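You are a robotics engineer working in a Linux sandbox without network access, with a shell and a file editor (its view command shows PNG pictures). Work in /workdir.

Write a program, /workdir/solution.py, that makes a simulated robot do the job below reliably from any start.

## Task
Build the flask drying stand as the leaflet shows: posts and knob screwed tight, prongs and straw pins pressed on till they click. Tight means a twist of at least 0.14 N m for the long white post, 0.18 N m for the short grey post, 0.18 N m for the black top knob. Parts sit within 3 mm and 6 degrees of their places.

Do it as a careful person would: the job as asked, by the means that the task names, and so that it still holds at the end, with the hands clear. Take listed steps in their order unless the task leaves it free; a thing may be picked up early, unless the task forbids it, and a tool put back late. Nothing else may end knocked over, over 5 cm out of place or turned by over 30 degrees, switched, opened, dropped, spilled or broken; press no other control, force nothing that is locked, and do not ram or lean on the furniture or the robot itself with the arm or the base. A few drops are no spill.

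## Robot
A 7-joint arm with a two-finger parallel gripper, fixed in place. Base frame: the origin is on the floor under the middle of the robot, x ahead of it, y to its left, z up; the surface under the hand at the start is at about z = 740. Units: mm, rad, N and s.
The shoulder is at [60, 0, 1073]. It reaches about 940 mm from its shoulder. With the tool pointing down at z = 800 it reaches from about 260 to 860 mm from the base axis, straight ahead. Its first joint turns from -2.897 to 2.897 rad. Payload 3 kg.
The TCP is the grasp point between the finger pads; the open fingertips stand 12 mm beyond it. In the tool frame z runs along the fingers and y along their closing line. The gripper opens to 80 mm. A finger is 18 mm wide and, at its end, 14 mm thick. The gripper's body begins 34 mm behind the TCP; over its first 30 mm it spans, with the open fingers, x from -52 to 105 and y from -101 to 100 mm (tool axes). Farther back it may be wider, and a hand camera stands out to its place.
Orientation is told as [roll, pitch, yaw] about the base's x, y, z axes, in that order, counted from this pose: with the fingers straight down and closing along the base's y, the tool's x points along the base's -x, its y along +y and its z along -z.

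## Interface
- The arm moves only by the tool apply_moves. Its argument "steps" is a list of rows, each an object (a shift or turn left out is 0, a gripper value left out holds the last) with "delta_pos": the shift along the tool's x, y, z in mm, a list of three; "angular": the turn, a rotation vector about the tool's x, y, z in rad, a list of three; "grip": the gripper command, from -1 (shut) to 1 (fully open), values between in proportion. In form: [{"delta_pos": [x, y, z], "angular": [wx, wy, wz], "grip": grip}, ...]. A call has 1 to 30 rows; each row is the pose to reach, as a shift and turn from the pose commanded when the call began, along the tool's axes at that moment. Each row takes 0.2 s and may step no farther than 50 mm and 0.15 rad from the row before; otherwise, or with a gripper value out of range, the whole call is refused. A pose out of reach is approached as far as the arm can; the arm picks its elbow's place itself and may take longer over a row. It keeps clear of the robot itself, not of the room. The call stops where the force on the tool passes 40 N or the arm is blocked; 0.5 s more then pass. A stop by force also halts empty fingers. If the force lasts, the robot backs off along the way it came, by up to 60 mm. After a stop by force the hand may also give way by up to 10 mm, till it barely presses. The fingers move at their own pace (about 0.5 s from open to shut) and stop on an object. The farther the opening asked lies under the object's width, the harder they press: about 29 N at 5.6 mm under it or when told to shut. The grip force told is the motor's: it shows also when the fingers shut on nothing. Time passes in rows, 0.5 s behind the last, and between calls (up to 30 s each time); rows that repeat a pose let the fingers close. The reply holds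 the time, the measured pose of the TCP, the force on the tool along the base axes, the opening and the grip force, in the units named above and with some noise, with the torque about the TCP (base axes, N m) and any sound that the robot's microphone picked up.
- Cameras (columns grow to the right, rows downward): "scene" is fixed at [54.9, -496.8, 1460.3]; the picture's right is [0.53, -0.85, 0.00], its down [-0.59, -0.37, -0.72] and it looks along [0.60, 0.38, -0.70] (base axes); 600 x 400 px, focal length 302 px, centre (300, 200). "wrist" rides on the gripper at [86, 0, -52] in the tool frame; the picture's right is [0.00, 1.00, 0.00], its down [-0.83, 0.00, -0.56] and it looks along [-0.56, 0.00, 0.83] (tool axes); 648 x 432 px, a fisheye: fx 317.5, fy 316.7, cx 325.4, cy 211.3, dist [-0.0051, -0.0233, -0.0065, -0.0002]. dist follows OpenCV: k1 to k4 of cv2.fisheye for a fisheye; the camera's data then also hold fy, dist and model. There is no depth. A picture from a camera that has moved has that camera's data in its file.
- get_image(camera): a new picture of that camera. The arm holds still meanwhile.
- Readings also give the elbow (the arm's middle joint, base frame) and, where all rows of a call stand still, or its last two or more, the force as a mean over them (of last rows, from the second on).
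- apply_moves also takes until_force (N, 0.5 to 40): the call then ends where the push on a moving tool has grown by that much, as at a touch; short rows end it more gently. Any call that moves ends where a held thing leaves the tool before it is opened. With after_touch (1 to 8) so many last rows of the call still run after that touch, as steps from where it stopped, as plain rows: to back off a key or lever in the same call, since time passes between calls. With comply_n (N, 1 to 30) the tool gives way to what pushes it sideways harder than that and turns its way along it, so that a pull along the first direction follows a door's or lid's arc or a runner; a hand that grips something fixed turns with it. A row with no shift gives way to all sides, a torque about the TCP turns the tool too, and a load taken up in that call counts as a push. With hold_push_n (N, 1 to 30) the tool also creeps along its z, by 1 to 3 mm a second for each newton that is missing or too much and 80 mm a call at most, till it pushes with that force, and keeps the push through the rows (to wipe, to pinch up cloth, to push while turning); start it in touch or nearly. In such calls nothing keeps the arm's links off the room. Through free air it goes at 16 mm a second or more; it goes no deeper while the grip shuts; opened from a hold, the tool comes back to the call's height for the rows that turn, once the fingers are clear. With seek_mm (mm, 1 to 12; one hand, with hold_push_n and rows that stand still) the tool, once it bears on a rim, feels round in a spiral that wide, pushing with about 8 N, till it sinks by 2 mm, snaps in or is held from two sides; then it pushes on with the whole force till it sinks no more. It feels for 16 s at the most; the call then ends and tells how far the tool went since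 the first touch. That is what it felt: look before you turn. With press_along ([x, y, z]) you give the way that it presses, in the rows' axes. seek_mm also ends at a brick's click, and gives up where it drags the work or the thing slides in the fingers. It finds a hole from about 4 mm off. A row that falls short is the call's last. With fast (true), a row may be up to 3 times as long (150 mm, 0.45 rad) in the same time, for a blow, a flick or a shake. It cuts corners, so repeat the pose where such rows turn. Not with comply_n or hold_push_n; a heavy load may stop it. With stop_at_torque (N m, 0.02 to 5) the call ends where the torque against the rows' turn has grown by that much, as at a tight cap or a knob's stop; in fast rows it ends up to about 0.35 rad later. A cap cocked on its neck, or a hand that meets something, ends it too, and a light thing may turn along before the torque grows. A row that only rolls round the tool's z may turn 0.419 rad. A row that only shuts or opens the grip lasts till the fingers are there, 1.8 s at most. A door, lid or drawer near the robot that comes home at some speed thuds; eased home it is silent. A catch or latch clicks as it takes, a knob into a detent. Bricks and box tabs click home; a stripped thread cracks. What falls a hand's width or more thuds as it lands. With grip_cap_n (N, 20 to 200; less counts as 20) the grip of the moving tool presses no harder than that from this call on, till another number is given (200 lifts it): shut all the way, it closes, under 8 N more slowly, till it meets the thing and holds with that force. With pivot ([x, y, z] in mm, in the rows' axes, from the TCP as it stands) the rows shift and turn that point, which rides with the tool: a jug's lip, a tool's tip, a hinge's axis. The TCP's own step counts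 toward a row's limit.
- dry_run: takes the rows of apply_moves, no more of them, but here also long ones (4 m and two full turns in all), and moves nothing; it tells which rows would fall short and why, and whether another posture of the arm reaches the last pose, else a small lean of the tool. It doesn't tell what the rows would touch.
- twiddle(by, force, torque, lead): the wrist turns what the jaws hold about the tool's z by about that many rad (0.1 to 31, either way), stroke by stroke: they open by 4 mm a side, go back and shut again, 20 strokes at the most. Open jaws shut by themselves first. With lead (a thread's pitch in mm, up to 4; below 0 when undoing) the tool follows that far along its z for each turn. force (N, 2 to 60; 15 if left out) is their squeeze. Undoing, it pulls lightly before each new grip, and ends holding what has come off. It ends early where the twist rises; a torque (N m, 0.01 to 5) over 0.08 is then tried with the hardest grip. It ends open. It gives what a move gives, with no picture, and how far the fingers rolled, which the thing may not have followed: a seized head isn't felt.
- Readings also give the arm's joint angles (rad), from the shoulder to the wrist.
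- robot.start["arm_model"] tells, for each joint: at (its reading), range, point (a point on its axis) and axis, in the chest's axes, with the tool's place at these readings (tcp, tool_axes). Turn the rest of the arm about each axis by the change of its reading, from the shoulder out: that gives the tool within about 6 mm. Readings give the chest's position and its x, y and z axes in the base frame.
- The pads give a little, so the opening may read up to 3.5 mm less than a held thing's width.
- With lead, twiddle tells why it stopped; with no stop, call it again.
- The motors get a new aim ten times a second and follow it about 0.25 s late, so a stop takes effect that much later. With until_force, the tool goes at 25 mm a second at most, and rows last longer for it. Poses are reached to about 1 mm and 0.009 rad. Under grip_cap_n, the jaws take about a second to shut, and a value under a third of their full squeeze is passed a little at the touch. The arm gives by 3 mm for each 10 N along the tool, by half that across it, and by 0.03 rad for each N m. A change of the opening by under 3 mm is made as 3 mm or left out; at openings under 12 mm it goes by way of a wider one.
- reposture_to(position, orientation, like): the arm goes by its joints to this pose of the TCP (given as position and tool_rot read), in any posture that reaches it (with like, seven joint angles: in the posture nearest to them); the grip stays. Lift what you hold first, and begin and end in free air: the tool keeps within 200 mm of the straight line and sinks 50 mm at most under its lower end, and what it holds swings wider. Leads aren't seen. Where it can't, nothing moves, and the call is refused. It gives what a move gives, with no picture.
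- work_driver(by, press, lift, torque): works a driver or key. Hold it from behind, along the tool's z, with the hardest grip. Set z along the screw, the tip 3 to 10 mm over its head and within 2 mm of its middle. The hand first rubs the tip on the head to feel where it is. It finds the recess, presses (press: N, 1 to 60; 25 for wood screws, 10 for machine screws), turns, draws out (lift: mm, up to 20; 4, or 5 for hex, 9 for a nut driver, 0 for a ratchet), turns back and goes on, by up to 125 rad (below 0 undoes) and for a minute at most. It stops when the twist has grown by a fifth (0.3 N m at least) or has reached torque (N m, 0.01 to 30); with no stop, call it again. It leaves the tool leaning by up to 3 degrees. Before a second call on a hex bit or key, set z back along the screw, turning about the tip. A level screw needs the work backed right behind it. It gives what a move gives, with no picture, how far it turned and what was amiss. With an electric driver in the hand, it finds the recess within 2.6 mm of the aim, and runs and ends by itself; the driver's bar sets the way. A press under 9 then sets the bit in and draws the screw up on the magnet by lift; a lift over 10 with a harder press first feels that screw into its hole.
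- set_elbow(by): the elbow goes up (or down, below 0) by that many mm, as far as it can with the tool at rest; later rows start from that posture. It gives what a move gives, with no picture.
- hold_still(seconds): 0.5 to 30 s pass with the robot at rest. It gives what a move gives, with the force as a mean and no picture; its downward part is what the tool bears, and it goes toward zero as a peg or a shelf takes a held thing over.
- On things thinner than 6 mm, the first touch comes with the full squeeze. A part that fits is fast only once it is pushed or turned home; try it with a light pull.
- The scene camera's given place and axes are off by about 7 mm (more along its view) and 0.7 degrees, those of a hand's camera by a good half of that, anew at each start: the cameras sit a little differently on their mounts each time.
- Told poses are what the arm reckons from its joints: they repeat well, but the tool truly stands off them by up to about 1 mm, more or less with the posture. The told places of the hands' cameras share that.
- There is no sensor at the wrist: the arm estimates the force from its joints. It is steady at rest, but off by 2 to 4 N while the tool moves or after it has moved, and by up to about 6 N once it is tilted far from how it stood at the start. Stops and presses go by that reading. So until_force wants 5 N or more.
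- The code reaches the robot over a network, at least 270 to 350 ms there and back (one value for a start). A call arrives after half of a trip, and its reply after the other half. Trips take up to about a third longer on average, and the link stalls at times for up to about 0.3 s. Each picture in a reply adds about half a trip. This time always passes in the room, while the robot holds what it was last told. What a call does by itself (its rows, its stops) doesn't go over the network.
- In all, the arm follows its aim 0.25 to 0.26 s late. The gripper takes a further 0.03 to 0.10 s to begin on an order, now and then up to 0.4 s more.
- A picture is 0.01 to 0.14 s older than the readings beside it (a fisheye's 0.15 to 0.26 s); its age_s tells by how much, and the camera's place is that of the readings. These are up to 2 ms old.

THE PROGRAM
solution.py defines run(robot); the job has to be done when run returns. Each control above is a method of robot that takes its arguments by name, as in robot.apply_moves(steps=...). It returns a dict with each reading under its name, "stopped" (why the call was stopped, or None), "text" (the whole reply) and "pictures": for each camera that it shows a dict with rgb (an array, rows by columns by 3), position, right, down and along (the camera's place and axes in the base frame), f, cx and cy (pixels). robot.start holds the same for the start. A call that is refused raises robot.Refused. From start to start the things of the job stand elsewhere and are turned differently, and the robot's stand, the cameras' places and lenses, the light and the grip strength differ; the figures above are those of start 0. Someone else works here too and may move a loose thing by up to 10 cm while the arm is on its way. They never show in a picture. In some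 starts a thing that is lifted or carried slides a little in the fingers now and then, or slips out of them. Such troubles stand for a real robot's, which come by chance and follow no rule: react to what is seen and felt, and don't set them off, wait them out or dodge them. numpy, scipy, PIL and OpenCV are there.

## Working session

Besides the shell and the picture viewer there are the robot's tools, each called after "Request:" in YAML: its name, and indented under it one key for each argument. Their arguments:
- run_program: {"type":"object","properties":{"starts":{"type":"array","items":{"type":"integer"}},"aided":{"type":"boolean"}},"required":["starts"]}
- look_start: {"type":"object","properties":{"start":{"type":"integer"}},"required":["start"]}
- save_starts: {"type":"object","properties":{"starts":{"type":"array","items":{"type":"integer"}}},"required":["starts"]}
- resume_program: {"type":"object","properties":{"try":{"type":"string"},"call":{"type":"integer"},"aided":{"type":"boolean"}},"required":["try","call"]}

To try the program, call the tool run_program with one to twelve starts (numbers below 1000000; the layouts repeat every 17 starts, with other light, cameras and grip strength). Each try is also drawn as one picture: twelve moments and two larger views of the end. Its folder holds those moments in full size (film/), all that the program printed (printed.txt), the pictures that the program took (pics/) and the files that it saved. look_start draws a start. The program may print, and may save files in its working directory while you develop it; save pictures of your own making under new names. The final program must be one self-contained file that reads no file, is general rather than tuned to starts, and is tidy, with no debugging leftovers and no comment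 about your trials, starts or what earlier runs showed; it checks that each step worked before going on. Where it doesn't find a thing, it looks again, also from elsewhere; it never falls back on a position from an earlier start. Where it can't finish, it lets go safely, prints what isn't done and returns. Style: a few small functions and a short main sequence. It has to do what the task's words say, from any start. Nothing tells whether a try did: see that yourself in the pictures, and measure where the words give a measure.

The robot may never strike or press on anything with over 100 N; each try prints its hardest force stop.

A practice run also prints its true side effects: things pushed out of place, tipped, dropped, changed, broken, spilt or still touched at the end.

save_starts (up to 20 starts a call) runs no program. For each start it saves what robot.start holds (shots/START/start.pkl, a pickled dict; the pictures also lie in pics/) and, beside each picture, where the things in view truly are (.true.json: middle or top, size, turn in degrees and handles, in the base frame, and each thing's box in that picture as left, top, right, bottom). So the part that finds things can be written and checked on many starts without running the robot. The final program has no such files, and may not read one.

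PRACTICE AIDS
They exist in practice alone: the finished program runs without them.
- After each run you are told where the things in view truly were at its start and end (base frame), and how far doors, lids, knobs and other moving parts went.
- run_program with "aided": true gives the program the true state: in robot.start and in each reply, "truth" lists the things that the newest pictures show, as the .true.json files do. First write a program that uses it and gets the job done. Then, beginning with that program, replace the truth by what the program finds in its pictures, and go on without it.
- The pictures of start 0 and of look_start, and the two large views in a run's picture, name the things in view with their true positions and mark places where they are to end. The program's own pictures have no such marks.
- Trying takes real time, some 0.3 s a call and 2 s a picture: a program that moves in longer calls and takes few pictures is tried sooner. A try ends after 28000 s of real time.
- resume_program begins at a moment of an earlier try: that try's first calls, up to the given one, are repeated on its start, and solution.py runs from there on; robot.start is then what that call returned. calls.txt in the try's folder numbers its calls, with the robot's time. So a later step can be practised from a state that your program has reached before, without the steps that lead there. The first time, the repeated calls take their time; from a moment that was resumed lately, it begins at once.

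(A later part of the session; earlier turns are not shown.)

```bash
cd /workdir && cat build.sh && wc -l src/*.py && cat solution.py | head -20
```

```text
#!/bin/bash
cd /workdir; if [ "$1" = final ]; then cat src/[a-y]_*.py > solution.py; else cat src/[a-z]_*.py > solution.py; fi; python -m py_compile solution.py && wc -l solution.py
  194 src/a_shapes.py
  310 src/b_vision.py
  209 src/c_reach.py
  136 src/d_arm.py
  103 src/e_bench.py
  358 src/f_steps.py
   69 src/z_dev.py
 1379 total
def run(robot): robot.get_image(camera="scene")
```

```bash
cd /workdir && cat src/f_steps.py
```

```text
# ---------------------------------------------------------------- moving parts about

def raised(pose, by):
    return pose + [0, 0, by, 0, 0]


def pick_up(arm, bench, move):
    thing, pick = move.thing, move.pick
    arm.jaws(opening_for(thing.kind))
    arm.travel(raised(pick, 120), Room(bench.without()))
    for lift in (120, 45):
        if lift < 120:
            arm.move(raised(pick, lift), stride=20)
        before = heading(thing.frame)
        bench.confirm(arm.look(), thing)
        pick = grips(thing, move.style, [pick[3] + wrap(heading(thing.frame) - before)])[0]
    arm.move(raised(pick, 12), stride=12)
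    arm.settle(pick)
    arm.jaws(0)
    hold = np.linalg.inv(arm.tool) @ thing.frame
    hold[1, 3] -= apply(hold, thing.kind.grip)[1]
    if not arm.grips(thing.kind):
        raise Trouble(f"the fingers did not get the {thing.kind.name}")
    bench.loose.remove(thing)
    arm.held = Thing(thing.kind, hold)
    arm.move(raised(pick, 15), stride=8)


def see_held(arm, view):
    """Corrects where the held part sits in the fingers; tells whether it sits well enough to be fitted."""
    view.look_past([])
    kind, taken, about = arm.held.kind, arm.tool @ arm.held.frame, frame(*arm.pose[:4])
    steady, slid = Thing(kind, taken), Thing(kind, frame(z=-8) @ taken)
    if kind.period:
        search(steady, [view], on_table(kind, 3), about, any_edge)
        refine(steady, [view], on_table(kind, 1.5), about)
    else:
        refine(steady, [view], (0, 1.5, 1.5, 0, 0, 0), view.sight(steady.at))
    search(slid, [view], (2, 1, 9, 0, 0, 0), about, any_edge)
    refine(slid, [view], (1.5, 1, 3, 0.03 * bool(kind.period), 0.02, 0), about)
    seen = slid if quality(slid, [view], any_edge) > max(quality(steady, [view], any_edge) + 0.08, 0.65) else steady
    arm.held.frame = np.linalg.inv(arm.tool) @ seen.frame
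    sunk = np.linalg.norm(seen.at - taken[:3, 3])
    return arm.grips(kind) and quality(seen, [view], any_edge) > 0.35 and sunk < (2.5 if kind is TRAY else 7)


def set_aside(arm, bench, place):
    """Stands the held part on the table."""
    arm.travel(raised(place, 30), Room(bench.without()))
    spot = apply(tool_frame(place), arm.held.at)
    see_held(arm, arm.look())
    place = holding(arm.held.frame, [*spot[:2], TABLE], [place[3]])[0]
    arm.move(raised(place, 15), stride=12)
    arm.advance(raised(place, -1))
    standing = arm.tool @ arm.held.frame
    bench.loose.append(Thing(arm.held.kind, frame(*standing[:2, 3], TABLE, heading(standing))))
    arm.release()
    arm.move(raised(arm.pose, np.vstack(bench.loose[-1].pieces())[:, 2].max() + 25 - arm.pose[2]), stride=12)


def make_way(arm, bench, things, plan, waiting=()):
    """A move that plan finds for one of the things, after parking whatever hinders it; or None."""
    for _ in range(6 if len(waiting) < 3 else 0):
        move = next(filter(None, (plan(thing, Room(bench.without(thing))) for thing in things)), None)
        if move:
            return move
        move = next(filter(None, (plan(thing, Room(bench.fixed())) for thing in things)), None)
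        hindering = [other for other in bench.loose if move and other is not move.thing and move.hindered_by(other)]
        if not hindering:
            return None
        park(arm, bench, hindering[0], (*waiting, move))
        things = [thing for thing in things if thing in bench.loose]


def rake_in(arm, bench, thing, waiting):
    """Draws a fallen part toward the robot with the shut fingers, if there is room for that."""
    move = make_way(arm, bench, [thing], plan_rake, waiting)
    if move:
        arm.jaws(0)
        arm.travel(raised(move.pick, 50), Room(bench.without()))
        arm.advance(move.pick, stride=4)
        arm.advance(move.place, stride=4)


def park(arm, bench, thing, waiting=()):
    """Moves a part to a free place, out of the way of the moves that are waiting."""
    def plan(part, room):
        places = [place for place in bench.free_places(part) if not any(move.passes(place) for move in waiting)]
        period = part.kind.period if part.kind.upright else 0
        return plan_move(part, room, places, Room(bench.without(part)), period, UPWARD, STYLES)

    move = make_way(arm, bench, [thing], plan, waiting)
    if not move:
        if thing.kind.upright:
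            rake_in(arm, bench, thing, waiting)
        raise Trouble(f"the {thing.kind.name} cannot be picked up where it was found")
    pick_up(arm, bench, move)
    set_aside(arm, bench, move.place)


def stand_up(arm, bench):
    """Stands up the parts that have fallen over; one that lies awkwardly for that is first laid down afresh."""
    def plan(part, room):
        return plan_stand_up(part, room, bench.free_places(part, part.kind.upright.kind), Room(bench.without(part)))

    for _ in range(12):
        if not bench.lying():
            return
        move = make_way(arm, bench, bench.lying(), plan)
        if not move:
            park(arm, bench, bench.lying()[0])
            continue
        arm.travel(raised(move.pick, 100), Room(bench.without()))
        if move.thing.kind is FALLEN[CUP] and not shows_mouth(move.thing.as_part(), arm.look()):
            move.thing.frame = move.thing.frame @ frame(yaw=np.pi)
            continue
        pick_up(arm, bench, move)
        arm.held = arm.held.as_part()
        set_aside(arm, bench, move.place)
    raise Trouble("a fallen part cannot be stood up")


def clear_the_way(arm, bench):
    """Parks the parts that stand in the tray's way, or that the growing stand would shut in."""
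    for thing in list(bench.loose):
        if thing.kind is TRAY or thing not in bench.loose:
            continue
        turn = max(k for k, step in enumerate(STEPS) if step.kind is thing.kind)
        later = Room([bench.base, bench.leaflet] + bench.fitted(STEPS[:turn]))
        picks = (later.ranked(grips(thing, style, azimuth(thing.at) + YAWS), UPWARD, opening_for(thing.kind)) for style in STYLES)
        if bench.in_lane(apply(thing.frame, thing.kind.skin)).any() or not any(gap > 10 for found in picks for gap, _ in found):
            park(arm, bench, thing)


def fetch(arm, bench, step):
    """Picks up a part for the step in a grip that suits its seat; returns the tool's yaw at the seat."""
    def plan(part, room):
        return plan_move(part, room, [goal], room, step.kind.period, step.way(bench.base), styles)

    goal = bench.base.frame @ step.seat
    styles = [style for style in STYLES if abs(style[0]) <= step.lean and not style[1]]
    for _ in range(4):
        parts = sorted((thing for thing in bench.loose if thing.kind is step.kind), key=lambda t: np.linalg.norm(t.at - goal[:3, 3]))
        if not parts:
            raise Trouble(f"no {step.kind.name} is to be seen")
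        move = make_way(arm, bench, parts, plan)
        if move:
            pick_up(arm, bench, move)
            return move.place[3]
        park(arm, bench, next(thing for thing in bench.loose if thing.kind is step.kind))
    raise Trouble(f"no grip on the {step.kind.name} suits its seat")


def seated(arm, bench, step, yaw):
    """The tool's pose, near this yaw, with the held part on its seat."""
    goal = bench.base.frame @ step.seat
    if step.kind.period:
        yaw = min(yaws_for(arm.held.frame, goal, step.kind.period), key=lambda other: abs(other - yaw))
    return holding(arm.held.frame, goal[:3, 3], [yaw])[0]


def line_up(arm, bench, step, yaw):
    """Brings the held part just before its seat by sight; returns the tool's pose with the part seated."""
    entry = seated(arm, bench, step, yaw) + step.entry(bench.base)
    arm.travel(raised(entry, max(25, TABLE + 150 - entry[2])), Room(bench.without()))
    for close in (False, True):
        if close:
            arm.move(seated(arm, bench, step, yaw) + step.entry(bench.base), stride=14)
        view = arm.look()
        if not see_held(arm, view):
            raise Trouble(f"the {step.kind.name} slid in the fingers")
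        view.look_past(bench.loose + bench.fitted(bench.done) + [Thing(step.kind, arm.tool @ arm.held.frame)])
        if step.kind is not TRAY and not locate(bench.base, [view], 7):
            raise Trouble("the base is not where it was")
    seat = seated(arm, bench, step, yaw)
    arm.settle(seat + step.entry(bench.base))
    return seat


# ---------------------------------------------------------------- fitting

LEAD = 1.25            # of the threads


def engage(arm, step, seat, coax=0):
    """Lowers the part over its stud; where it lands on the rim, tries again a little to each side."""
    for k in range(18):
        aim = seat + np.sqrt(k) * np.array([np.cos(2.4 * k), np.sin(2.4 * k), 0, 0, 0])
        if k:
            arm.move(np.r_[arm.pose[:2], seat[2] + step.guide + 3, seat[3:]], stride=4)
            arm.settle(raised(aim, step.guide + 3))
        arm.advance(raised(aim, -1.5))
        if (arm.press(coax) if coax else arm.pose[2]) - seat[2] < step.guide - 3.5:
            return
    raise Trouble(f"the {step.kind.name} does not go on")


def slide_in(arm, step, seat):
    """Pushes the tray into its slot, ending low so that its tab passes under the slot's roof.

    Where it catches, tries again from higher up, as it may droop, or from one side.
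    """
    way = np.r_[seat[:2] - arm.pose[:2], 0, 0, 0]
    across = unit(np.array([-way[1], way[0]]))
    for side, up in ((0, 0), (0, 3), (0, 6), (0, 9), (1.5, 0), (-1.5, 0), (0, -2.5)):
        entry = seat - way + np.r_[side * across, up, 0, 0]
        arm.settle(entry)
        arm.advance(raised(seat, -3) + 0.04 * way, force=7, stride=4)
        if np.linalg.norm(arm.pose[:2] - seat[:2]) < 5:
            return
        arm.move(entry, stride=10)
    raise Trouble("the tray does not go into its slot")


def put_on(arm, step, seat):
    engage(arm, step, seat)
    for _ in range(4):
        if arm.pose[2] - seat[2] < 1.5 or arm.press(10) - seat[2] < 3.5:
            return
    raise Trouble(f"the {step.kind.name} sticks on its way down")


def push_on(arm, step, seat):
    engage(arm, step, seat, coax=16)
    if arm.press(24) - seat[2] > 3:
        raise Trouble(f"the {step.kind.name} does not go home")


def click_on(arm, step, seat):
    arm.clicked = False
    engage(arm, step, seat)
    for force in (16, 22, 26, 30):
        if not arm.clicked:
            arm.press(force)
    if not arm.clicked:
        raise Trouble(f"the {step.kind.name} does not click")
    arm.press(16)


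def screw_on(arm, step, seat):
    """Turns the part home stroke by stroke, till the thread is used up and stroke after stroke ends on a firm twist."""
    engage(arm, step, seat, coax=6)
    axis, height, turns, firm = (arm.tool @ arm.held.frame)[:2, 3], arm.pose[2], 0, 0
    arm.release()
    arm.settle(np.r_[axis, height, arm.pose[3], 0])
    for _ in range(24):
        arm.roll(-3.2 - arm.reply["joint angles"][6])
        arm.settle(np.r_[axis, max(height - LEAD * turns, seat[2]), arm.pose[3], 0])
        arm.jaws(0)
        if not arm.grips(step.kind):
            raise Trouble(f"the {step.kind.name} came off its thread")
        before = arm.pose[3]
        firm = firm + 1 if arm.roll(1.6 if firm else 4.7, lead=LEAD, stop_at_torque=0.25) else 0
        turns += (before - arm.pose[3]) / (2 * np.pi)
        tight = firm >= (2 if turns > step.turns + 0.2 else 6)
        if tight:
            arm.roll(0.7)
        arm.jaws(opening_for(step.kind))
        if tight:
            return
    raise Trouble(f"the {step.kind.name} does not get tight")


@dataclass(eq=False)
class Step:
    kind: Kind
    seat: np.ndarray      # in the base's frame
    fit: object
    guide: float          # how far before its seat the part meets its stud or slot
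    lean: float           # the most that the tool may lean while fitting it
    turns: float = 0      # of its thread

    def entry(self, base):
        back = -base.frame[:3, 0] if self.fit is slide_in else np.array([0, 0, 1])
        return np.r_[(self.guide + 4) * back, 0, 0]

    def way(self, base):
        return np.vstack([np.outer((0.1, 0.5), self.entry(base)), self.entry(base) + UPWARD])


PATIENCE = 5           # setbacks in a row
PRONGS = [(45, -112), (45, 112), (-45, -112), (-45, 112)]
STEPS = [Step(TRAY, frame(-29, 0, 10), slide_in, 114, 0.3),
         Step(LONG_POST, frame(40, 0, 38), screw_on, 12, 0, turns=3),
         Step(DISH, frame(40, 0, 116), put_on, 32, 0.45),
         Step(GREY_POST, frame(40, 0, 136), screw_on, 12, 0, turns=3),
         Step(HANGER, frame(40, 0, 188, 0.03), put_on, 32, 0.45),
         Step(KNOB, frame(40, 0, 208), screw_on, 12, 0, turns=6),
         Step(CUP, frame(-50, 0, 38), put_on, 12, 0.6),
         *[Step(PIN, frame(-58, v, 38), click_on, 13, 0.45) for v in (-56, 56)],
         *[Step(PRONG, frame(u, v, 38), click_on, 13.5, 0.6) for u, v in PRONGS],
         *[Step(TIP, frame(u, v, 166), push_on, 11, 0.6) for u, v in PRONGS]]


def carry_out(arm, bench, step):
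    if step.kind is TRAY:
        clear_the_way(arm, bench)
    yaw = fetch(arm, bench, step)
    step.fit(arm, step, line_up(arm, bench, step, yaw))
    if arm.held:
        arm.release()
    bench.done.append(step)
    arm.move(raised(arm.pose, 55), stride=20)


def recover(arm, bench):
    """Frees the hand, standing a held part on the table, and lifts it clear."""
    if not arm.held:
        arm.jaws(max(arm.opening, min(arm.reply["grip_width"] + 18, 80)))
    arm.move(raised(arm.pose, 55), stride=20)
    if arm.held:
        goals = bench.free_places(Thing(arm.held.kind, arm.tool @ arm.held.frame))
        places = placings(arm.held, goals, Room(bench.without()))
        if not places:
            raise Trouble(f"there is no room to put the {arm.held.kind.name} down")
        set_aside(arm, bench, places[0][1])


def build(arm, bench):
    """Carries out the steps in order. After any trouble it frees the hand, looks afresh and stands up what has fallen;
    as a last resort it goes on with the parts that still stand.
    """
    find_base(arm, bench)
    setbacks = 0
    while len(bench.done) < len(STEPS) and setbacks <= PATIENCE:
        try:
            if setbacks or not bench.table:
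                recover(arm, bench)
                take_stock(arm, bench)
                if setbacks < PATIENCE:
                    stand_up(arm, bench)
            carry_out(arm, bench, STEPS[len(bench.done)])
            setbacks = 0
        except Trouble as trouble:
            print(f"Setback: {trouble}.")
            setbacks += 1


def withdraw(arm, bench):
    for _ in range(3):
        try:
            recover(arm, bench)
            return arm.go_home()
        except (Trouble, arm.robot.Refused) as trouble:
            print(f"Setback: {trouble}.")


def run(robot):
    arm, bench = Arm(robot), Bench()
    try:
        build(arm, bench)
    except (Trouble, robot.Refused) as trouble:
        print(f"Stopped: {trouble}.")
    withdraw(arm, bench)
    left = [step.kind.name for step in STEPS if step not in bench.done]
    print(f"Not done: {', '.join(left)}." if left else "The stand is built.")
```

```bash
cd /workdir && cat src/d_arm.py src/e_bench.py src/z_dev.py
```

```text
# ---------------------------------------------------------------- the arm

GIVE = 0.45            # how far the arm's aim sinks for each newton that it pushes
HOME, HOME_POSTURE = np.array([520, 0, 1080, 0, 0.3]), [0, -0.1, 0, 2.1, 0, 1.4, 0]


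class Arm:
    """The robot, moved by tool poses, with its latest readings and what it holds."""

    def __init__(self, robot):
        self.robot = robot
        self.opening = 80.0
        self.mount = np.zeros(6)
        self.offset = np.zeros(3)       # what the told positions have too much
        self.held = None        # a Thing, with its frame in the tool's
        self.clicked = False
        self.note(robot.start, np.eye(4))

    def note(self, reply, aim):
        """Takes in the readings. Rows count from the aim, unless the tool has clearly ended elsewhere."""
        self.reply = reply
        position, (roll, pitch, yaw) = reply["position"] - self.offset, reply["tool_rot"]
        self.tool = frame(*position, yaw, pitch, roll) @ FINGERS_DOWN
        off = np.abs(self.tool - aim) > [0.012, 0.012, 0.012, 0.9]
        off[:3, :3] = off[:3, :3].any()
        self.aim, self.on_aim = np.where(off, self.tool, aim), not off.any()
        near = azimuth(self.tool[:3, 3]) - reply["joint angles"][6]
        self.pose = np.r_[position, near + wrap(yaw - near), pitch]
        self.clicked |= "heard: snap" in reply["text"]

    def rows(self, rows, **limits):
        """Runs rows of (shift, turn) in the tool's axes; tells why they stopped, if they did."""
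        grip = self.opening / 40 - 1
        steps = [{"delta_pos": list(map(float, row[:3])), "angular": list(map(float, row[3:])), "grip": grip} for row in rows]
        last = frame(*rows[-1][:3])
        last[:3, :3] = Rotation.from_rotvec(rows[-1][3:]).as_matrix()
        self.note(self.robot.apply_moves(steps=steps, **limits), self.aim @ last)
        if self.held and self.reply["grip_width"] < 1.2:
            kind, self.held = self.held.kind, None
            raise Trouble(f"the {kind.name} slipped out of the fingers")
        return self.reply["stopped"]

    def misses(self, poses):
        """How far the tool is from each pose; under 1 is as good as there."""
        return np.abs((self.pose - poses) / [8, 8, 8, 0.08, 0.08]).max(-1)

    def follow(self, poses, **limits):
        """Goes through the poses as far as it can; tells why it was stopped, if it was."""
        for stretch in np.split(poses, range(22, len(poses), 22)):
            moves = np.linalg.inv(self.aim) @ frames(stretch) @ FINGERS_DOWN
            first, *rest = np.c_[moves[:, :3, 3], Rotation.from_matrix(moves[:, :3, :3]).as_rotvec()]
            count = int(max(np.linalg.norm(first[:3]) / 48, np.linalg.norm(first[3:]) / 0.145)) + 1
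            stopped = self.rows([*np.linspace(0, first, count + 1)[1:], *rest], **limits)
            if stopped or self.misses(stretch[-1]) > 1:
                return stopped

    def move(self, *corners, stride=42):
        """Goes through free air from corner to corner; backs off if the arm cannot get there."""
        ends = np.vstack([self.pose, *corners])
        legs = [np.vstack([between(a, b, stride), b]) for a, b in zip(ends, ends[1:])]
        poses = ahead = within_reach(np.vstack(legs))
        for _ in range(2):
            if self.follow(ahead):
                raise Trouble("the arm met something on its way")
            if self.misses(poses[-1]) < 1:
                return
            nearest = self.misses(poses).argmin()
            ahead = np.vstack([between(self.pose, poses[nearest], stride), poses[nearest + 1:]])
        self.follow(between(self.pose, poses[nearest::-1][:4][-1], stride))
        raise Trouble("the arm does not reach that far")

    def settle(self, pose):
        """Goes exactly to a pose close by."""
        for _ in range(3):
            self.move(pose, stride=12)
            if self.on_aim:
                break

    def twist(self):
        """How far the upper arm has turned out of its plain posture."""
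        return abs(self.reply["joint angles"][2])

    def go_home(self):
        """Goes high over the table, and there back into the plain posture."""
        self.move(np.r_[self.pose[:2], max(self.pose[2], 1060), self.pose[3:]], HOME)
        if self.twist() > 0.6:
            here = dict(position=self.reply["position"], orientation=self.reply["tool_rot"])
            self.note(self.robot.reposture_to(**here, like=HOME_POSTURE), self.aim)

    def travel(self, pose, room):
        if self.twist() > 1.5 and not self.held:
            self.go_home()
        load = hand_skin(max(self.opening, self.reply["grip_width"]) // 4 * 4 + 4)
        if self.held:
            load = np.vstack([load, apply(self.held.frame, self.held.kind.skin)])
        self.move(*room.route(self.pose, pose, load), pose)
        if self.twist() > 0.6 and not self.held:
            self.note(self.robot.set_elbow(by=100), self.aim)

    def advance(self, pose, force=10, stride=1.6):
        """Goes gently toward the pose, till it is there or a touch stops it twice at one place."""
        for _ in range(8):
            before = self.pose
            if not self.follow(between(before, pose, stride), until_force=force) or np.abs(self.pose - before).max() < 1.5:
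                break

    def jaws(self, opening):
        self.opening = opening
        self.rows(np.zeros((1, 6)))

    def grips(self, kind):
        return abs(self.reply["grip_width"] - (kind.width - 1.1)) < 2

    def release(self):
        kind, self.held = self.held.kind, None
        self.jaws(opening_for(kind))

    def press(self, force):
        """Pushes straight down and eases off again; tells how low the tool came."""
        up = self.tool[2, :3]
        stopped = self.rows(np.zeros((4, 6)), hold_push_n=force, press_along=list(map(float, -up)))
        lowest = self.pose[2]
        if not stopped:
            self.rows([np.r_[GIVE * force * up, 0, 0, 0]])
        return lowest

    def roll(self, by, lead=0.0, **limits):
        """Turns about the tool's own axis, following a thread of this lead."""
        turns = np.linspace(0, by, int(abs(by) / 0.4) + 2)[1:]
        return self.rows(np.outer(turns, [0, 0, lead / (2 * np.pi), 0, 0, 1]), **limits)

    def look(self):
        picture = self.robot.get_image(camera="wrist")["pictures"]["wrist"]
        return View(dict(picture, position=picture["position"] - self.offset), self.tool, self.reply["grip_width"], self.mount)


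# ---------------------------------------------------------------- what is on the table

OVERVIEW = np.array([(500, 330, 1080, 0, 0.3), (520, 0, 1080, 0, 0.3), (500, -330, 1080, 0, 0.3),
                     (660, -330, 1080, 0, 0), (680, 0, 1080, 0, 0), (660, 330, 1080, 0, 0)])
ELSEWHERE = [(0, 0, 0, 0, 0), (50, 130, -20, 0.6, 0), (50, -130, -20, -0.6, 0)]
OVER_BASE = np.array([(-70, 0, 230, 0, -0.2), (0, 0, 230, 1.4, 0.15), (0, 0, 230, -1.4, 0.15), (0, 0, 185, 0, 0.3)])


class Bench:
    """The base, the leaflet, the loose parts and the steps that are done."""

    def __init__(self):
        self.base = self.leaflet = self.table = None
        self.loose, self.done = [], []

    def fitted(self, steps):
        return [Thing(step.kind, self.base.frame @ step.seat) for step in steps]

    def fixed(self):
        return [self.base, self.leaflet] + self.fitted(self.done)

    def without(self, thing=None):
        return [other for other in self.fixed() + self.loose if other is not thing]

    def lying(self):
        return [thing for thing in self.loose if thing.kind.upright]

    def in_lane(self, points):
        """Which points lie where the tray slides in."""
        u, v, _ = apply(np.linalg.inv(self.base.frame), points).T
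        return (u > -240) & (u < -85) & (np.abs(v) < 72)

    def free_places(self, thing, kind=None):
        """Frames on the table where the thing could wait, as it is or as another kind, the handiest first."""
        i, j = np.nonzero(self.table.inland[::8, ::8] > 140)
        points = np.c_[self.table.xs[8 * i], self.table.ys[8 * j], np.full(len(i), TABLE)]
        others = np.vstack([apply(other.frame, other.kind.skin) for other in self.without(thing)])
        air = cKDTree(others[:, :2]).query(points[:, :2])[0] - np.linalg.norm((kind or thing.kind).skin[:, :2], axis=1).max()
        u, v, _ = apply(np.linalg.inv(self.base.frame), points).T
        radius, way = np.linalg.norm((points - SHOULDER)[:, :2], axis=1), np.linalg.norm(points - thing.at, axis=1)
        cost = 0.3 * way + 2 * np.maximum(75 - air, 0) + 4 * np.maximum(radius - 730, 0) + 2 * np.maximum(380 - radius, 0)
        usable = (air > 25) & (way > 40) & (points[:, 0] > 330) & (np.abs(v) > np.where(u < -200, 150, 240))
        return [frame(*points[k], azimuth(points[k]) + 2.2) for k in np.argsort(cost) if usable[k]]

    def confirm(self, view, target=None):
        """Checks that the loose parts near the camera are where they were, and sharpens the target's place."""
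        for thing in sorted(self.loose, key=lambda thing: thing is not target):
            if np.linalg.norm(apply(view.inverse, thing.at)) > 420 and thing is not target:
                continue
            view.look_past(self.without(thing))
            hidden = len(view.outline(thing)[0]) < (10 if thing is target else 30)
            if not hidden and not locate(thing if thing is target else Thing(thing.kind, thing.frame), [view], 7):
                raise Trouble(f"the {thing.kind.name} is not where it was")


def look_from(arm, poses):
    views = []
    for pose in poses:
        arm.move(pose)
        views.append(arm.look())
    return views


def find_base(arm, bench):
    """Finds the base and the leaflet, how the camera sits and how high the table is."""
    arm.jaws(80)
    views = []
    for shift in ELSEWHERE:
        views += look_from(arm, OVERVIEW + shift)
        guesses = [Thing(BASE, frame(*spot, TABLE)) for spot in TableMap(views, 38).spots(BASE)[:3]]
        bench.base = guesses and best_guess(guesses, views, 60)
        if guesses and quality(bench.base, views) > 0.3:
            break
    else:
        raise Trouble("the base is nowhere to be seen")
    arm.mount = calibrate(bench.base, views + look_from(arm, OVER_BASE + [*bench.base.at, 0, 0]))
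    for view in views:
        view.look_past([bench.base])
    bench.leaflet = best_guess([Thing(LEAFLET, bench.base.frame @ frame(145, v)) for v in (-60, 0, 60)], views, 50)
    arm.offset[2] = bench.base.at[2] - TABLE
    arm.note(arm.reply, frame(*-arm.offset) @ arm.aim)
    bench.base.at[2] = bench.leaflet.at[2] = TABLE


def take_stock(arm, bench):
    """Finds every part that is not yet fitted, from more places as long as one is missing."""
    wanted = [step.kind for step in STEPS if step not in bench.done]
    views = []
    arm.go_home()
    arm.jaws(80)
    for shift in ELSEWHERE:
        views += look_from(arm, OVERVIEW + shift)
        for view in views:
            view.look_past(bench.fitted(bench.done))
        locate(bench.base, views, 20)
        for view in views:
            view.look_past(bench.fixed())
        may_lie, bench.table = bool(bench.table), TableMap(views, 10)
        bench.loose = find_parts(bench.table, views, bench.fixed(), wanted, may_lie)
        if len(bench.loose) == len(wanted):
            break


# DEV ONLY
import time as _time, traceback as _tb
_log = open("log.txt", "w"); _state = {"n": 0, "pics": 0}
np.set_printoptions(precision=2, suppress=True, linewidth=200)
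def LOG(*a):
    print(f"[{_state['n']:4d} p{_state['pics']:3d} t{_state.get('t', 0):6.1f}]", *a, file=_log); _log.flush()
LAST = [None]
class _Spy:
    def __init__(self, robot): self._r = robot; self.start = robot.start; self.Refused = robot.Refused
    def __getattr__(self, name):
        f = getattr(self._r, name)
        def call(**k):
            r = f(**k); LAST[0] = r; _state['n'] += 1; _state['t'] = r.get('time', _state.get('t', 0))
            if name == 'get_image': _state['pics'] += 1; LOG('    pic')
            else:
                heard = r['text'][r['text'].find('heard'):].split('\n')[0] if 'heard' in r['text'] else ''
                LOG('    ', name[:5], len(k.get('steps', [])), {a: b for a, b in k.items() if a not in ('steps', 'press_along')} or '', np.array(r['position']), np.array(r['tool_rot']), 'F', np.array(r['force']).round(0), 'Tz', r['wrist_torque'][2], 'w', r['grip_width'], 'j', np.array(r['joint angles']), r['stopped'] or '', heard)
            return r
        return call
def _wrap(name, show):
    f = globals()[name]
    def g(*a, **k):
        LOG('>', name, show(*a, **k))
        try: r = f(*a, **k)
        except Trouble as e: LOG('!', name, e); raise
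        if name in ('see_held', 'line_up', 'fetch'): LOG('<', name, r, a[0].held.frame[:3, 3] if a[0].held else '')
        if name == 'take_stock':
            LOG('< base', a[1].base.at, heading(a[1].base.frame), 'leaflet', a[1].leaflet.at, 'mount', a[0].mount, a[0].offset)
            for t in a[1].loose: LOG('<  ', t.kind.name, 'LYING' * bool(t.kind.upright), t.at, round(heading(t.frame), 2))
        if name == 'carry_out': a[0].look()
        if name == 'line_up': LOG('< base', a[1].base.at, round(heading(a[1].base.frame), 4))
        return r
    globals()[name] = g
_wrap('carry_out', lambda arm, b, s: (STEPS.index(s), s.kind.name))
_wrap('pick_up', lambda arm, b, m: (m.thing.kind.name, m.thing.at, m.style, m.pick, m.place, round(m.gap)))
for _n in ('set_aside', 'see_held', 'line_up', 'engage', 'recover', 'take_stock', 'fetch', 'stand_up'):
    _wrap(_n, lambda *a, **k: '')
import pickle as _pk
_B = []; _snaps = []
_binit = Bench.__init__
def _bi(self): _binit(self); _B.append(self)
Bench.__init__ = _bi
_look = Arm.look
def _lk(self):
    import sys
    v = _look(self); b = _B[0]; fr = sys._getframe(1)
    dump = lambda ts: [(t.kind.name + '_' * bool(t.kind.upright), t.frame.copy()) for t in ts if t]
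    tgt = fr.f_locals.get('thing')
    _snaps.append(dict(pic=_state['pics'], by=fr.f_code.co_name, tool=self.tool.copy(), w=self.reply['grip_width'], mount=self.mount.copy(), offset=self.offset.copy(), held=dump([self.held]),
                       fixed=dump(b.fixed() if b.leaflet else []), loose=dump(b.loose), target=b.loose.index(tgt) if tgt in b.loose else None, done=len(b.done)))
    _pk.dump(_snaps, open('snaps.pkl', 'wb'))
    return v
Arm.look = _lk
_confirm = Bench.confirm
def _cf(self, view, target=None):
    try: _confirm(self, view, target)
    except Trouble as e:
        LOG('! confirm', e)
        if not LENIENT: raise
    if target: LOG('< target', target.at, round(heading(target.frame), 3))
Bench.confirm = _cf
LENIENT = False
_run = run
def run(robot):
    try: _run(_Spy(robot))
    except Exception: LOG(_tb.format_exc()); print('CRASH')
    LOG('cpu', _time.process_time())
```

```bash
cd /workdir && cat src/a_shapes.py src/c_reach.py
```

```text
"""Builds the flask drying stand from its loose parts, guided by the wrist camera and by feel.

Lengths are in mm, angles in rad. A tool pose is (x, y, z, yaw, pitch); a frame is a 4 x 4 matrix.
"""
from dataclasses import dataclass, field
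from functools import cached_property, lru_cache
from itertools import product

import cv2
import numpy as np
from scipy import ndimage
from scipy.optimize import least_squares, linear_sum_assignment
from scipy.spatial import ConvexHull, cKDTree
from scipy.spatial.transform import Rotation

TABLE = 740.0
SHOULDER = np.array([60.0, 0.0, 1073.0])
FINGERS_DOWN = np.diag([-1.0, 1.0, -1.0, 1.0])


class Trouble(Exception):
    """Something did not go as planned."""


# ---------------------------------------------------------------- frames

def frames(rows):
    """One frame for each row of (x, y, z, yaw, pitch) or (x, y, z, yaw, pitch, roll)."""
    result = np.tile(np.eye(4), (len(rows), 1, 1))
    result[:, :3, :3] = Rotation.from_euler("ZYX"[:rows.shape[1] - 3], rows[:, 3:]).as_matrix()
    result[:, :3, 3] = rows[:, :3]
    return result


def frame(x=0.0, y=0.0, z=0.0, yaw=0.0, pitch=0.0, roll=0.0):
    return frames(np.array([[x, y, z, yaw, pitch, roll]], float))[0]


def tool_frame(pose):
    return frame(*pose) @ FINGERS_DOWN


def apply(matrix, points):
    """Moves points by a frame, or by each of a stack of frames."""
    shift = matrix[:3, 3] if matrix.ndim == 2 else matrix[:, None, :3, 3]
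    return np.asarray(points) @ matrix[..., :3, :3].swapaxes(-1, -2) + shift


def heading(matrix):
    return np.arctan2(matrix[1, 0], matrix[0, 0])


def wrap(angle, period=2 * np.pi):
    return (angle + period / 2) % period - period / 2


def grid(*axes):
    return np.stack(np.meshgrid(*axes, indexing="ij"), -1).reshape(-1, len(axes)).astype(float)


# ---------------------------------------------------------------- shapes, as convex pieces

def lathe(*profile):
    """A piece turned about z from (radius, height) pairs."""
    turn = np.linspace(0, 2 * np.pi, 32, endpoint=False)
    return np.vstack([np.c_[r * np.cos(turn), r * np.sin(turn), np.full(32, z)] for r, z in profile])


def slab(xs, ys, zs, rounding=0.0):
    corners = grid((xs[0] + rounding, xs[1] - rounding), (ys[0] + rounding, ys[1] - rounding), zs)
    return (corners[:, None] + lathe((rounding, 0))[::2]).reshape(-1, 3) if rounding else corners


def wire(start, end, radius):
    ball = np.array([d for d in product((-1, 0, 1), repeat=3) if any(d)])
    ball = radius * ball / np.linalg.norm(ball, axis=1)[:, None]
    return np.vstack([ball + start, ball + end])


def thrice(piece):
    return [apply(frame(yaw=k * 2 * np.pi / 3), piece) for k in range(3)]


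def skin(pieces, spacing):
    """Points all over the surface of the pieces."""
    found = []
    for piece in pieces:
        planes = ConvexHull(piece).equations
        points = grid(*[np.linspace(a, b, int((b - a) / spacing) + 2) for a, b in zip(piece.min(0), piece.max(0))])
        outside = points @ planes[:, :3].T + planes[:, 3]
        depth = outside.max(1)
        found.append((points - depth[:, None] * planes[outside.argmax(1), :3])[np.abs(depth) < spacing / 2])
    return np.vstack(found)


def fingers(opening):
    pad = slab((-9, 9), (0, 14), (-10, 12))
    knuckle = np.vstack([grid((-10, 10), (7, 16), (0,)), grid((-14, 14), (10, 44), (-28, -45))])
    return [(piece + [0, opening / 2, 0]) * [1, side, 1] for piece in (pad, knuckle) for side in (-1, 1)]


PALM = slab((-34, 34), (-103, 103), (-50, -33))
HOUSING = [slab((-33, 33), (-102, 102), (-130, -33.5)), lathe((52, -130), (52, -250)),
           np.vstack([slab((-55, -25), (-51, 51), (-45,)), slab((-61, -25), (-51, 51), (-110, -62))]),
           np.vstack([slab((25, 100), (-21, 21), (-49,)), slab((25, 120), (-21, 21), (-125, -75))])]


@dataclass(eq=False)
class Kind:
    name: str
    colour: str
    body: list                                    # pieces whose outline shows well
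    faint: list = field(default_factory=list)     # pieces that are hard to see, such as chrome
    marks: list = field(default_factory=list)     # flat dark patches
    period: float = 0.0                           # turn after which it looks the same; 0 if round
    grip: tuple = (0.0, 0.0, 0.0)                 # where the fingers take it
    width: float = 0.0                            # its thickness there
    upright: object = None                        # for a fallen part: the part as a Thing in this frame

    @cached_property
    def radius(self):
        return np.abs(self.body[0][:, 1]).max()

    @cached_property
    def skin(self):
        return skin(self.body + self.faint, 6)


def post(shoulder):
    return dict(body=[lathe((14, 0), (14, 13), (11, 17.5)), lathe((11, 14), (11, shoulder - 0.5))],
                faint=[lathe((4, shoulder), (4, shoulder + 32))], grip=(0, 0, shoulder + 1), width=22)


STUDS = [(40, 0), (-58, 56), (-58, -56), (45, 112), (45, -112), (-45, 112), (-45, -112)]
BASE = Kind("base", "light", [slab((-84.8, 84.8), (-149.8, 149.8), (3.2, 37), 6.3)],
            [lathe((4, 38), (4, 51)) + [*stud, 0] for stud in STUDS] + [lathe((28, 38), (28, 50)) + [-50, 0, 0]],
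            marks=[slab((-17.8, 16), (y - 1.05, y + 1.05), (37.9,)) for y in range(-54, 55, 9)], period=2 * np.pi)
PADS = Kind("open finger pads", "black", [slab((-7.5, 7.5), ys, (-7.2, 9.4)) for ys in ((-50.05, -39.7), (39.7, 50.05))])
LEAFLET = Kind("leaflet", "light", [np.vstack([slab((0, 1), (-211, 211), (0,)), slab((135, 136), (-211, 211), (267,))])],
               [np.vstack([slab((8, 200), (-208, 208), (0,)), slab((138, 139), (-208, 208), (262,))])], period=2 * np.pi)
TRAY = Kind("drip tray", "light",
            [np.vstack([slab((-55.7, 55), (-61, 61), (17.1,), 8.2), slab((-53.3, 53.3), (-59.4, 59.4), (2.3,), 8.2)]),
             slab((-80.1, -54), (-14.9, 14.9), (1.5, 19.3), 1)], period=2 * np.pi, grip=(-68, 0, 17), width=30)
LONG_POST = Kind("long white post", "light", **post(78))
GREY_POST = Kind("short grey post", "grey", **post(52))
DISH = Kind("lid dish", "green", [lathe((44.3, 0.8), (48, 9.5)), lathe((13, 0), (13, 20))], marks=[lathe((4.4, 20))],
            grip=(0, 0, 17), width=26)
HANGER = Kind("seal hanger", "light", [lathe((13, 0), (13, 20))] + thrice(wire((-13, 0, 3), (-40.5, 0, 3), 1.8))
              + thrice(wire((-40.5, 0, 3), (-48.5, 0, 16.6), 1.8)), marks=[lathe((4.4, 20))], period=2 * np.pi / 3,
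              grip=(0, 0, 20.5), width=26)
KNOB = Kind("top knob", "black", [lathe((15.4, 0), (16, 16.2), (12, 21))], grip=(0, 0, 15), width=32)
CUP = Kind("brush cup", "green", [lathe((23, 0), (23, 71.5))], grip=(0, 0, 60), width=46)
PIN = Kind("straw pin", "orange", [lathe((11, 0), (11.4, 15), (3, 20))], [lathe((2, 20), (2, 100))],
           grip=(0, 0, 85), width=4)
PRONG = Kind("flask prong", "light", [lathe((15.1, 0), (15.2, 12.3), (7, 18))],
             [lathe((6, 18), (6, 127)), lathe((4, 127), (4, 139))], grip=(0, 0, 118), width=12)
TIP = Kind("prong tip", "lime", [lathe((9.6, 0.7), (10.2, 5), (10.3, 16.6), (6.3, 22.7), (3.4, 24.2))],
           grip=(0, 0, 14), width=21)
PARTS = (TRAY, DISH, TIP, PIN, LONG_POST, HANGER, PRONG, KNOB, GREY_POST, CUP)    # the easiest to see first

# Each colour against the table, as log red/green, log blue/green and log brightness.
COLOURS = {"light": (0.15, -0.11, 0.3), "grey": (0.11, -0.07, -0.48), "black": (0.12, -0.08, -1.3),
           "green": (-0.11, -0.32, -0.15), "lime": (-0.27, -1.05, 0), "orange": (0.8, -0.7, -0.3), "shadow": (0, 0, -0.15)}


@dataclass(eq=False)
class Thing:
    kind: Kind
    frame: np.ndarray

    @property
    def at(self):
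        return self.frame[:3, 3]

    def pieces(self):
        return [apply(self.frame, piece) for piece in self.kind.body + self.kind.faint]

    def as_part(self):
        """The same thing, described as the part that it is even if it has fallen over."""
        upright = self.kind.upright
        return Thing(upright.kind, self.frame @ upright.frame) if upright else self


def fallen(kind, slope, grip):
    """The part lying on its side with its top toward -x, to be taken so far from its foot."""
    part = Thing(kind, frame(pitch=-np.pi / 2 - slope) @ frame(z=-np.vstack(kind.body)[:, 2].mean()))
    part.at[2] -= np.vstack(part.pieces())[:, 2].min()
    return Kind(kind.name, kind.colour, part.pieces(), period=2 * np.pi, grip=tuple(apply(part.frame, (0, 0, grip))),
                width=kind.width, upright=part)


FALLEN = {kind: fallen(kind, slope, grip) for kind, slope, grip in [
    (LONG_POST, 0.047, 45), (GREY_POST, 0.078, 42), (KNOB, 0, 11), (CUP, 0, 48), (PIN, 0.11, 42), (PRONG, 0.08, 55), (TIP, 0, 12)]}



# ---------------------------------------------------------------- reach and room

REACH = 716.0          # from the shoulder to the wrist
TIGHT, ROOMY = 6.0, 16.0
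UPWARD = np.array([[0, 0, z, 0, 0] for z in (0, 15, 30, 60, 90, 120)], float)


def unit(vectors):
    return vectors / np.linalg.norm(vectors, axis=-1, keepdims=True)


def azimuth(points):
    return np.arctan2(points[..., 1] - SHOULDER[1], points[..., 0] - SHOULDER[0])


def limbs(poses):
    """Where the elbow and the wrist are, the wrist's hinge axis and its bend, for each pose."""
    along = (frames(poses) @ FINGERS_DOWN)[:, :3, 2]
    flange = poses[:, :3] - 207 * along - SHOULDER
    hinge = unit(np.cross(along, flange))
    wrist = flange - 88 * np.cross(hinge, along)
    span = np.minimum(np.linalg.norm(wrist, axis=1), 719)[:, None]
    ahead = unit(wrist)
    up = unit([0, 0, 1] - ahead * ahead[:, 2:])
    part = (span ** 2 + 326.6 ** 2 - 392.8 ** 2) / (2 * span)
    elbow = part * ahead + np.sqrt(np.maximum(326.6 ** 2 - part ** 2, 0)) * up
    forearm = unit(unit(wrist - elbow) - 0.21 * up)
    bend = np.arctan2((np.cross(along, forearm) * hinge).sum(1), (along * forearm).sum(1))
    return elbow + SHOULDER, wrist + SHOULDER, hinge, bend


def attainable(poses, spare):
    """Which poses the arm can take well, with some reach to spare."""
    _, wrist, hinge, bend = limbs(poses)
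    span, roll = np.linalg.norm(wrist - SHOULDER, axis=1), azimuth(wrist) - poses[:, 3]
    inward, sideways = np.sin(poses[:, 4]) * [np.cos(roll), np.sin(roll)]
    unflipped = np.cross(hinge, unit(wrist - SHOULDER))[:, 2] > 0.5
    return ((span > 260) & (span < REACH - spare) & (roll > -3.35) & (roll < 1.7) & (inward > -0.83) & (np.abs(sideways) < 0.5)
            & unflipped & (bend < 2) & (bend > np.where(np.abs(sideways) < 0.15, -0.35, 0.25)))


def within_reach(poses):
    """The poses, each drawn toward the robot as far as is needed."""
    poses = np.array(poses, float)
    for _ in range(3):
        wrist = limbs(poses)[1] - SHOULDER
        poses[:, :2] -= np.maximum(np.linalg.norm(wrist, axis=1) - REACH, 0)[:, None] * unit(wrist[:, :2])
    return poses


def between(start, end, stride):
    """Poses on the straight way to the end, at most stride apart; a stride of 42 also turns 0.13 rad."""
    count = max(np.linalg.norm(end[:3] - start[:3]), 323 * np.linalg.norm(end[3:] - start[3:])) / stride
    return np.linspace(start, end, int(count) + 2)[1:]


@lru_cache
def hand_skin(opening):
    return np.vstack([skin(HOUSING, 9), skin(fingers(opening), 5)])


class Room:
    """Tells how much air there is between the arm and some things on the table."""

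    def __init__(self, things):
        points = np.vstack([apply(thing.frame, thing.kind.skin) for thing in things])
        self.tree, self.top = cKDTree(points, balanced_tree=False), points[:, 2].max()

    def distances(self, points, limit):
        found = np.full(points.shape[:-1], float(limit))
        near = points[..., 2] < self.top + limit
        found[near] = np.minimum(self.tree.query(points[near], distance_upper_bound=limit)[0], limit)
        return found

    def gaps(self, poses, load):
        """The least gap at each pose, for the forearm and for the points of load in the tool's frame."""
        elbow, wrist, hinge, _ = limbs(poses)
        balls = np.stack([wrist + share * (elbow - wrist) + side * hinge
                          for share, side in product((0, 0.15, 0.3, 0.45, 0.7, 1), (-45, 0, 45))], 1)
        points = apply(frames(poses) @ FINGERS_DOWN, load)
        gaps = np.minimum(self.distances(points, 25).min(1), self.distances(balls, 90).min(1) - 65)
        return np.where(points[..., 2].min(1) > TABLE + 1, gaps, 0)

    def gaps_along(self, poses, way, load):
        swept = within_reach((poses[:, None] + way).reshape(-1, 5))
        return self.gaps(swept, load).reshape(len(poses), -1).min(1)

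    def ranked(self, poses, way, opening, spare=1):
        """The poses that the arm can take and leave along the way, as (gap, pose) with the best first."""
        poses = poses[attainable(poses, spare) & attainable(poses + way[1], spare)] if len(poses) else poses
        if not len(poses):
            return []
        gaps = self.gaps_along(poses, way, hand_skin(opening))
        order = np.argsort(1.5 * np.abs(poses[:, 3] - azimuth(poses)) - gaps)
        return [(gaps[k], poses[k]) for k in order if gaps[k] >= TIGHT]

    def route(self, start, end, load):
        """Up, across and down, as low as it can be done with air to spare."""
        for height in np.arange(max(start[2], end[2], TABLE + 60), 1250, 25):
            first, last = (np.r_[pose[:2], height, pose[3:]] for pose in (start, end))
            across = within_reach(np.vstack([first, between(first, last, 20)]))
            lowest = apply(frames(across) @ FINGERS_DOWN, load)[..., 2].min()
            if lowest > TABLE + 20 and self.gaps(across, load).min() >= ROOMY:
                return first, last
        raise Trouble("no free way for the arm")


# ---------------------------------------------------------------- choosing how to take and place a part

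STYLES = [(sign * pitch, 0) for pitch in (0, 0.08, 0.16, 0.3, 0.45, 0.6, 0.78, 0.95) for sign in (1, -1)][1:] + [(0.78, 6), (0.95, 7)]
YAWS = np.radians(np.arange(-100, 200, 10))


def opening_for(kind):
    return kind.width + 18


def grips(thing, style, yaws):
    """Tool poses that take the thing in a style: a pitch, and how far short of it the tool stays."""
    pitch, short = style
    point = apply(thing.frame, thing.kind.grip)
    depth = max(12 * np.cos(pitch) + 9 * abs(np.sin(pitch)), 12)
    if point[2] < TABLE + 25:
        point[2] = max(point[2] - 12, TABLE + 2) + depth
    return np.array([[*point + short * np.array([np.cos(yaw), np.sin(yaw), 0]), yaw, pitch] for yaw in yaws])


def holding(hold, point, yaws):
    """Tool poses that stand a held thing upright on a point; hold is its frame in the tool's."""
    poses = grid([0], [0], [0], yaws, [np.arctan2(hold[0, 2], -hold[2, 2])])
    housing, pads = (apply(tool_frame(poses[0]), np.vstack(pieces))[:, 2].min() for pieces in (HOUSING, fingers(0)))
    lowest = TABLE + max(5 - housing, 2 - pads)
    poses[:, :3] = point - apply(frames(poses) @ FINGERS_DOWN, hold[None, :3, 3])[:, 0]
    poses[:, 2] = np.maximum(poses[:, 2], lowest)
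    return poses


def yaws_for(hold, goal, period):
    """The tool's yaws that give a held thing the goal's heading."""
    if not period:
        return azimuth(goal[:3, 3]) + YAWS
    level = tool_frame(holding(hold, np.zeros(3), [0])[0]) @ hold
    return wrap(heading(goal) - heading(level), period) + period * np.arange(-2, 3)


@dataclass
class Move:
    thing: Thing
    style: tuple
    pick: np.ndarray
    place: np.ndarray
    way: np.ndarray
    gap: float

    def passes(self, place):
        """Whether the hand or the forearm comes over this place on the table."""
        _, wrist, _, _ = limbs(np.array([self.pick, self.place]))
        return np.linalg.norm(np.vstack([wrist[:, :2], self.pick[:2], self.place[:2]]) - place[:2, 3], axis=1).min() < 160

    def hindered_by(self, other):
        room, hand = Room([other]), hand_skin(opening_for(self.thing.kind))
        return min(room.gaps_along(self.pick[None], UPWARD, hand), room.gaps_along(self.place[None], self.way, hand)) < 12


def placings(held, goals, room, period=0, way=UPWARD):
    """The best (gap, pose) for standing a held thing on the first of the goals that has room, in a list; or an empty list."""
    poses = (holding(held.frame, goal[:3, 3], yaws_for(held.frame, goal, period)) for goal in goals)
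    found = (room.ranked(choices, way, opening_for(held.kind), spare=9) for choices in poses)
    return next(filter(None, found), [])[:1]


def plan_stand_up(thing, room, goals, goal_room):
    """Takes a fallen part with the hand leaning toward its top, to stand it up with the hand leaning the other way."""
    style, part = (-0.5, 0), thing.as_part()
    picks = grips(thing, style, heading(thing.frame) + 2 * np.pi * np.arange(-1, 2))
    for pick_gap, pick in room.ranked(picks, UPWARD, opening_for(part.kind)):
        for gap, place in placings(Thing(part.kind, np.linalg.inv(tool_frame(pick)) @ part.frame), goals, goal_room):
            return Move(thing, style, pick, place, UPWARD, min(pick_gap, gap))


def plan_rake(thing, room):
    """A stroke over the table that starts just beyond a fallen part and ends nearer to the robot; or None."""
    points = apply(thing.frame, thing.kind.skin)
    middle = (points.min(0) + points.max(0)) / 2
    for length, outward in product((140, 100, 70), azimuth(middle) + np.array([0, -0.3, 0.18, -0.6])):
        out = np.array([np.cos(outward), np.sin(outward), 0, 0, 0])
        ahead, aside, _ = apply(np.linalg.inv(frame(*middle, outward)), points).T
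        start = np.r_[middle[:2], TABLE + 18, 0, 0] + (ahead[np.abs(aside) < 22].max() + 22) * out
        starts = start + grid([0], [0], [0], [outward + np.pi], (0.3, 0.45, 0.6, 0.78))
        stroke = np.outer(np.linspace(0, -length, 5), out)
        if room.distances(points + 0.8 * stroke[:, None, :3], 25).min() > TIGHT:
            for gap, pose in room.ranked(starts, np.vstack([UPWARD, stroke]), 0):
                return Move(thing, (pose[4], 0), pose, pose + stroke[-1], np.vstack([UPWARD, -stroke]), gap)


def plan_move(thing, room, goals, goal_room, period, way, styles):
    """The straightest grip, and the first of the goals, that leave the arm enough room; or None."""
    kind, moves = thing.kind, []
    yaws = heading(thing.frame) + np.pi * np.arange(-2, 3) if kind is TRAY or kind.upright else azimuth(thing.at) + YAWS
    for style in styles:
        for pick_gap, pick in room.ranked(grips(thing, style, yaws), UPWARD, opening_for(kind))[:None if period else 1]:
            held = Thing(kind, np.linalg.inv(tool_frame(pick)) @ thing.frame)
            for gap, place in placings(held, goals, goal_room, period, way):
                moves.append(Move(thing, style, pick, place, way, min(pick_gap, gap)))
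        if any(move.gap >= 9 for move in moves):
            break
    return max(moves, key=lambda move: move.gap - 5 * abs(move.style[0]) - 0.7 * abs(move.place[3]), default=None)
```

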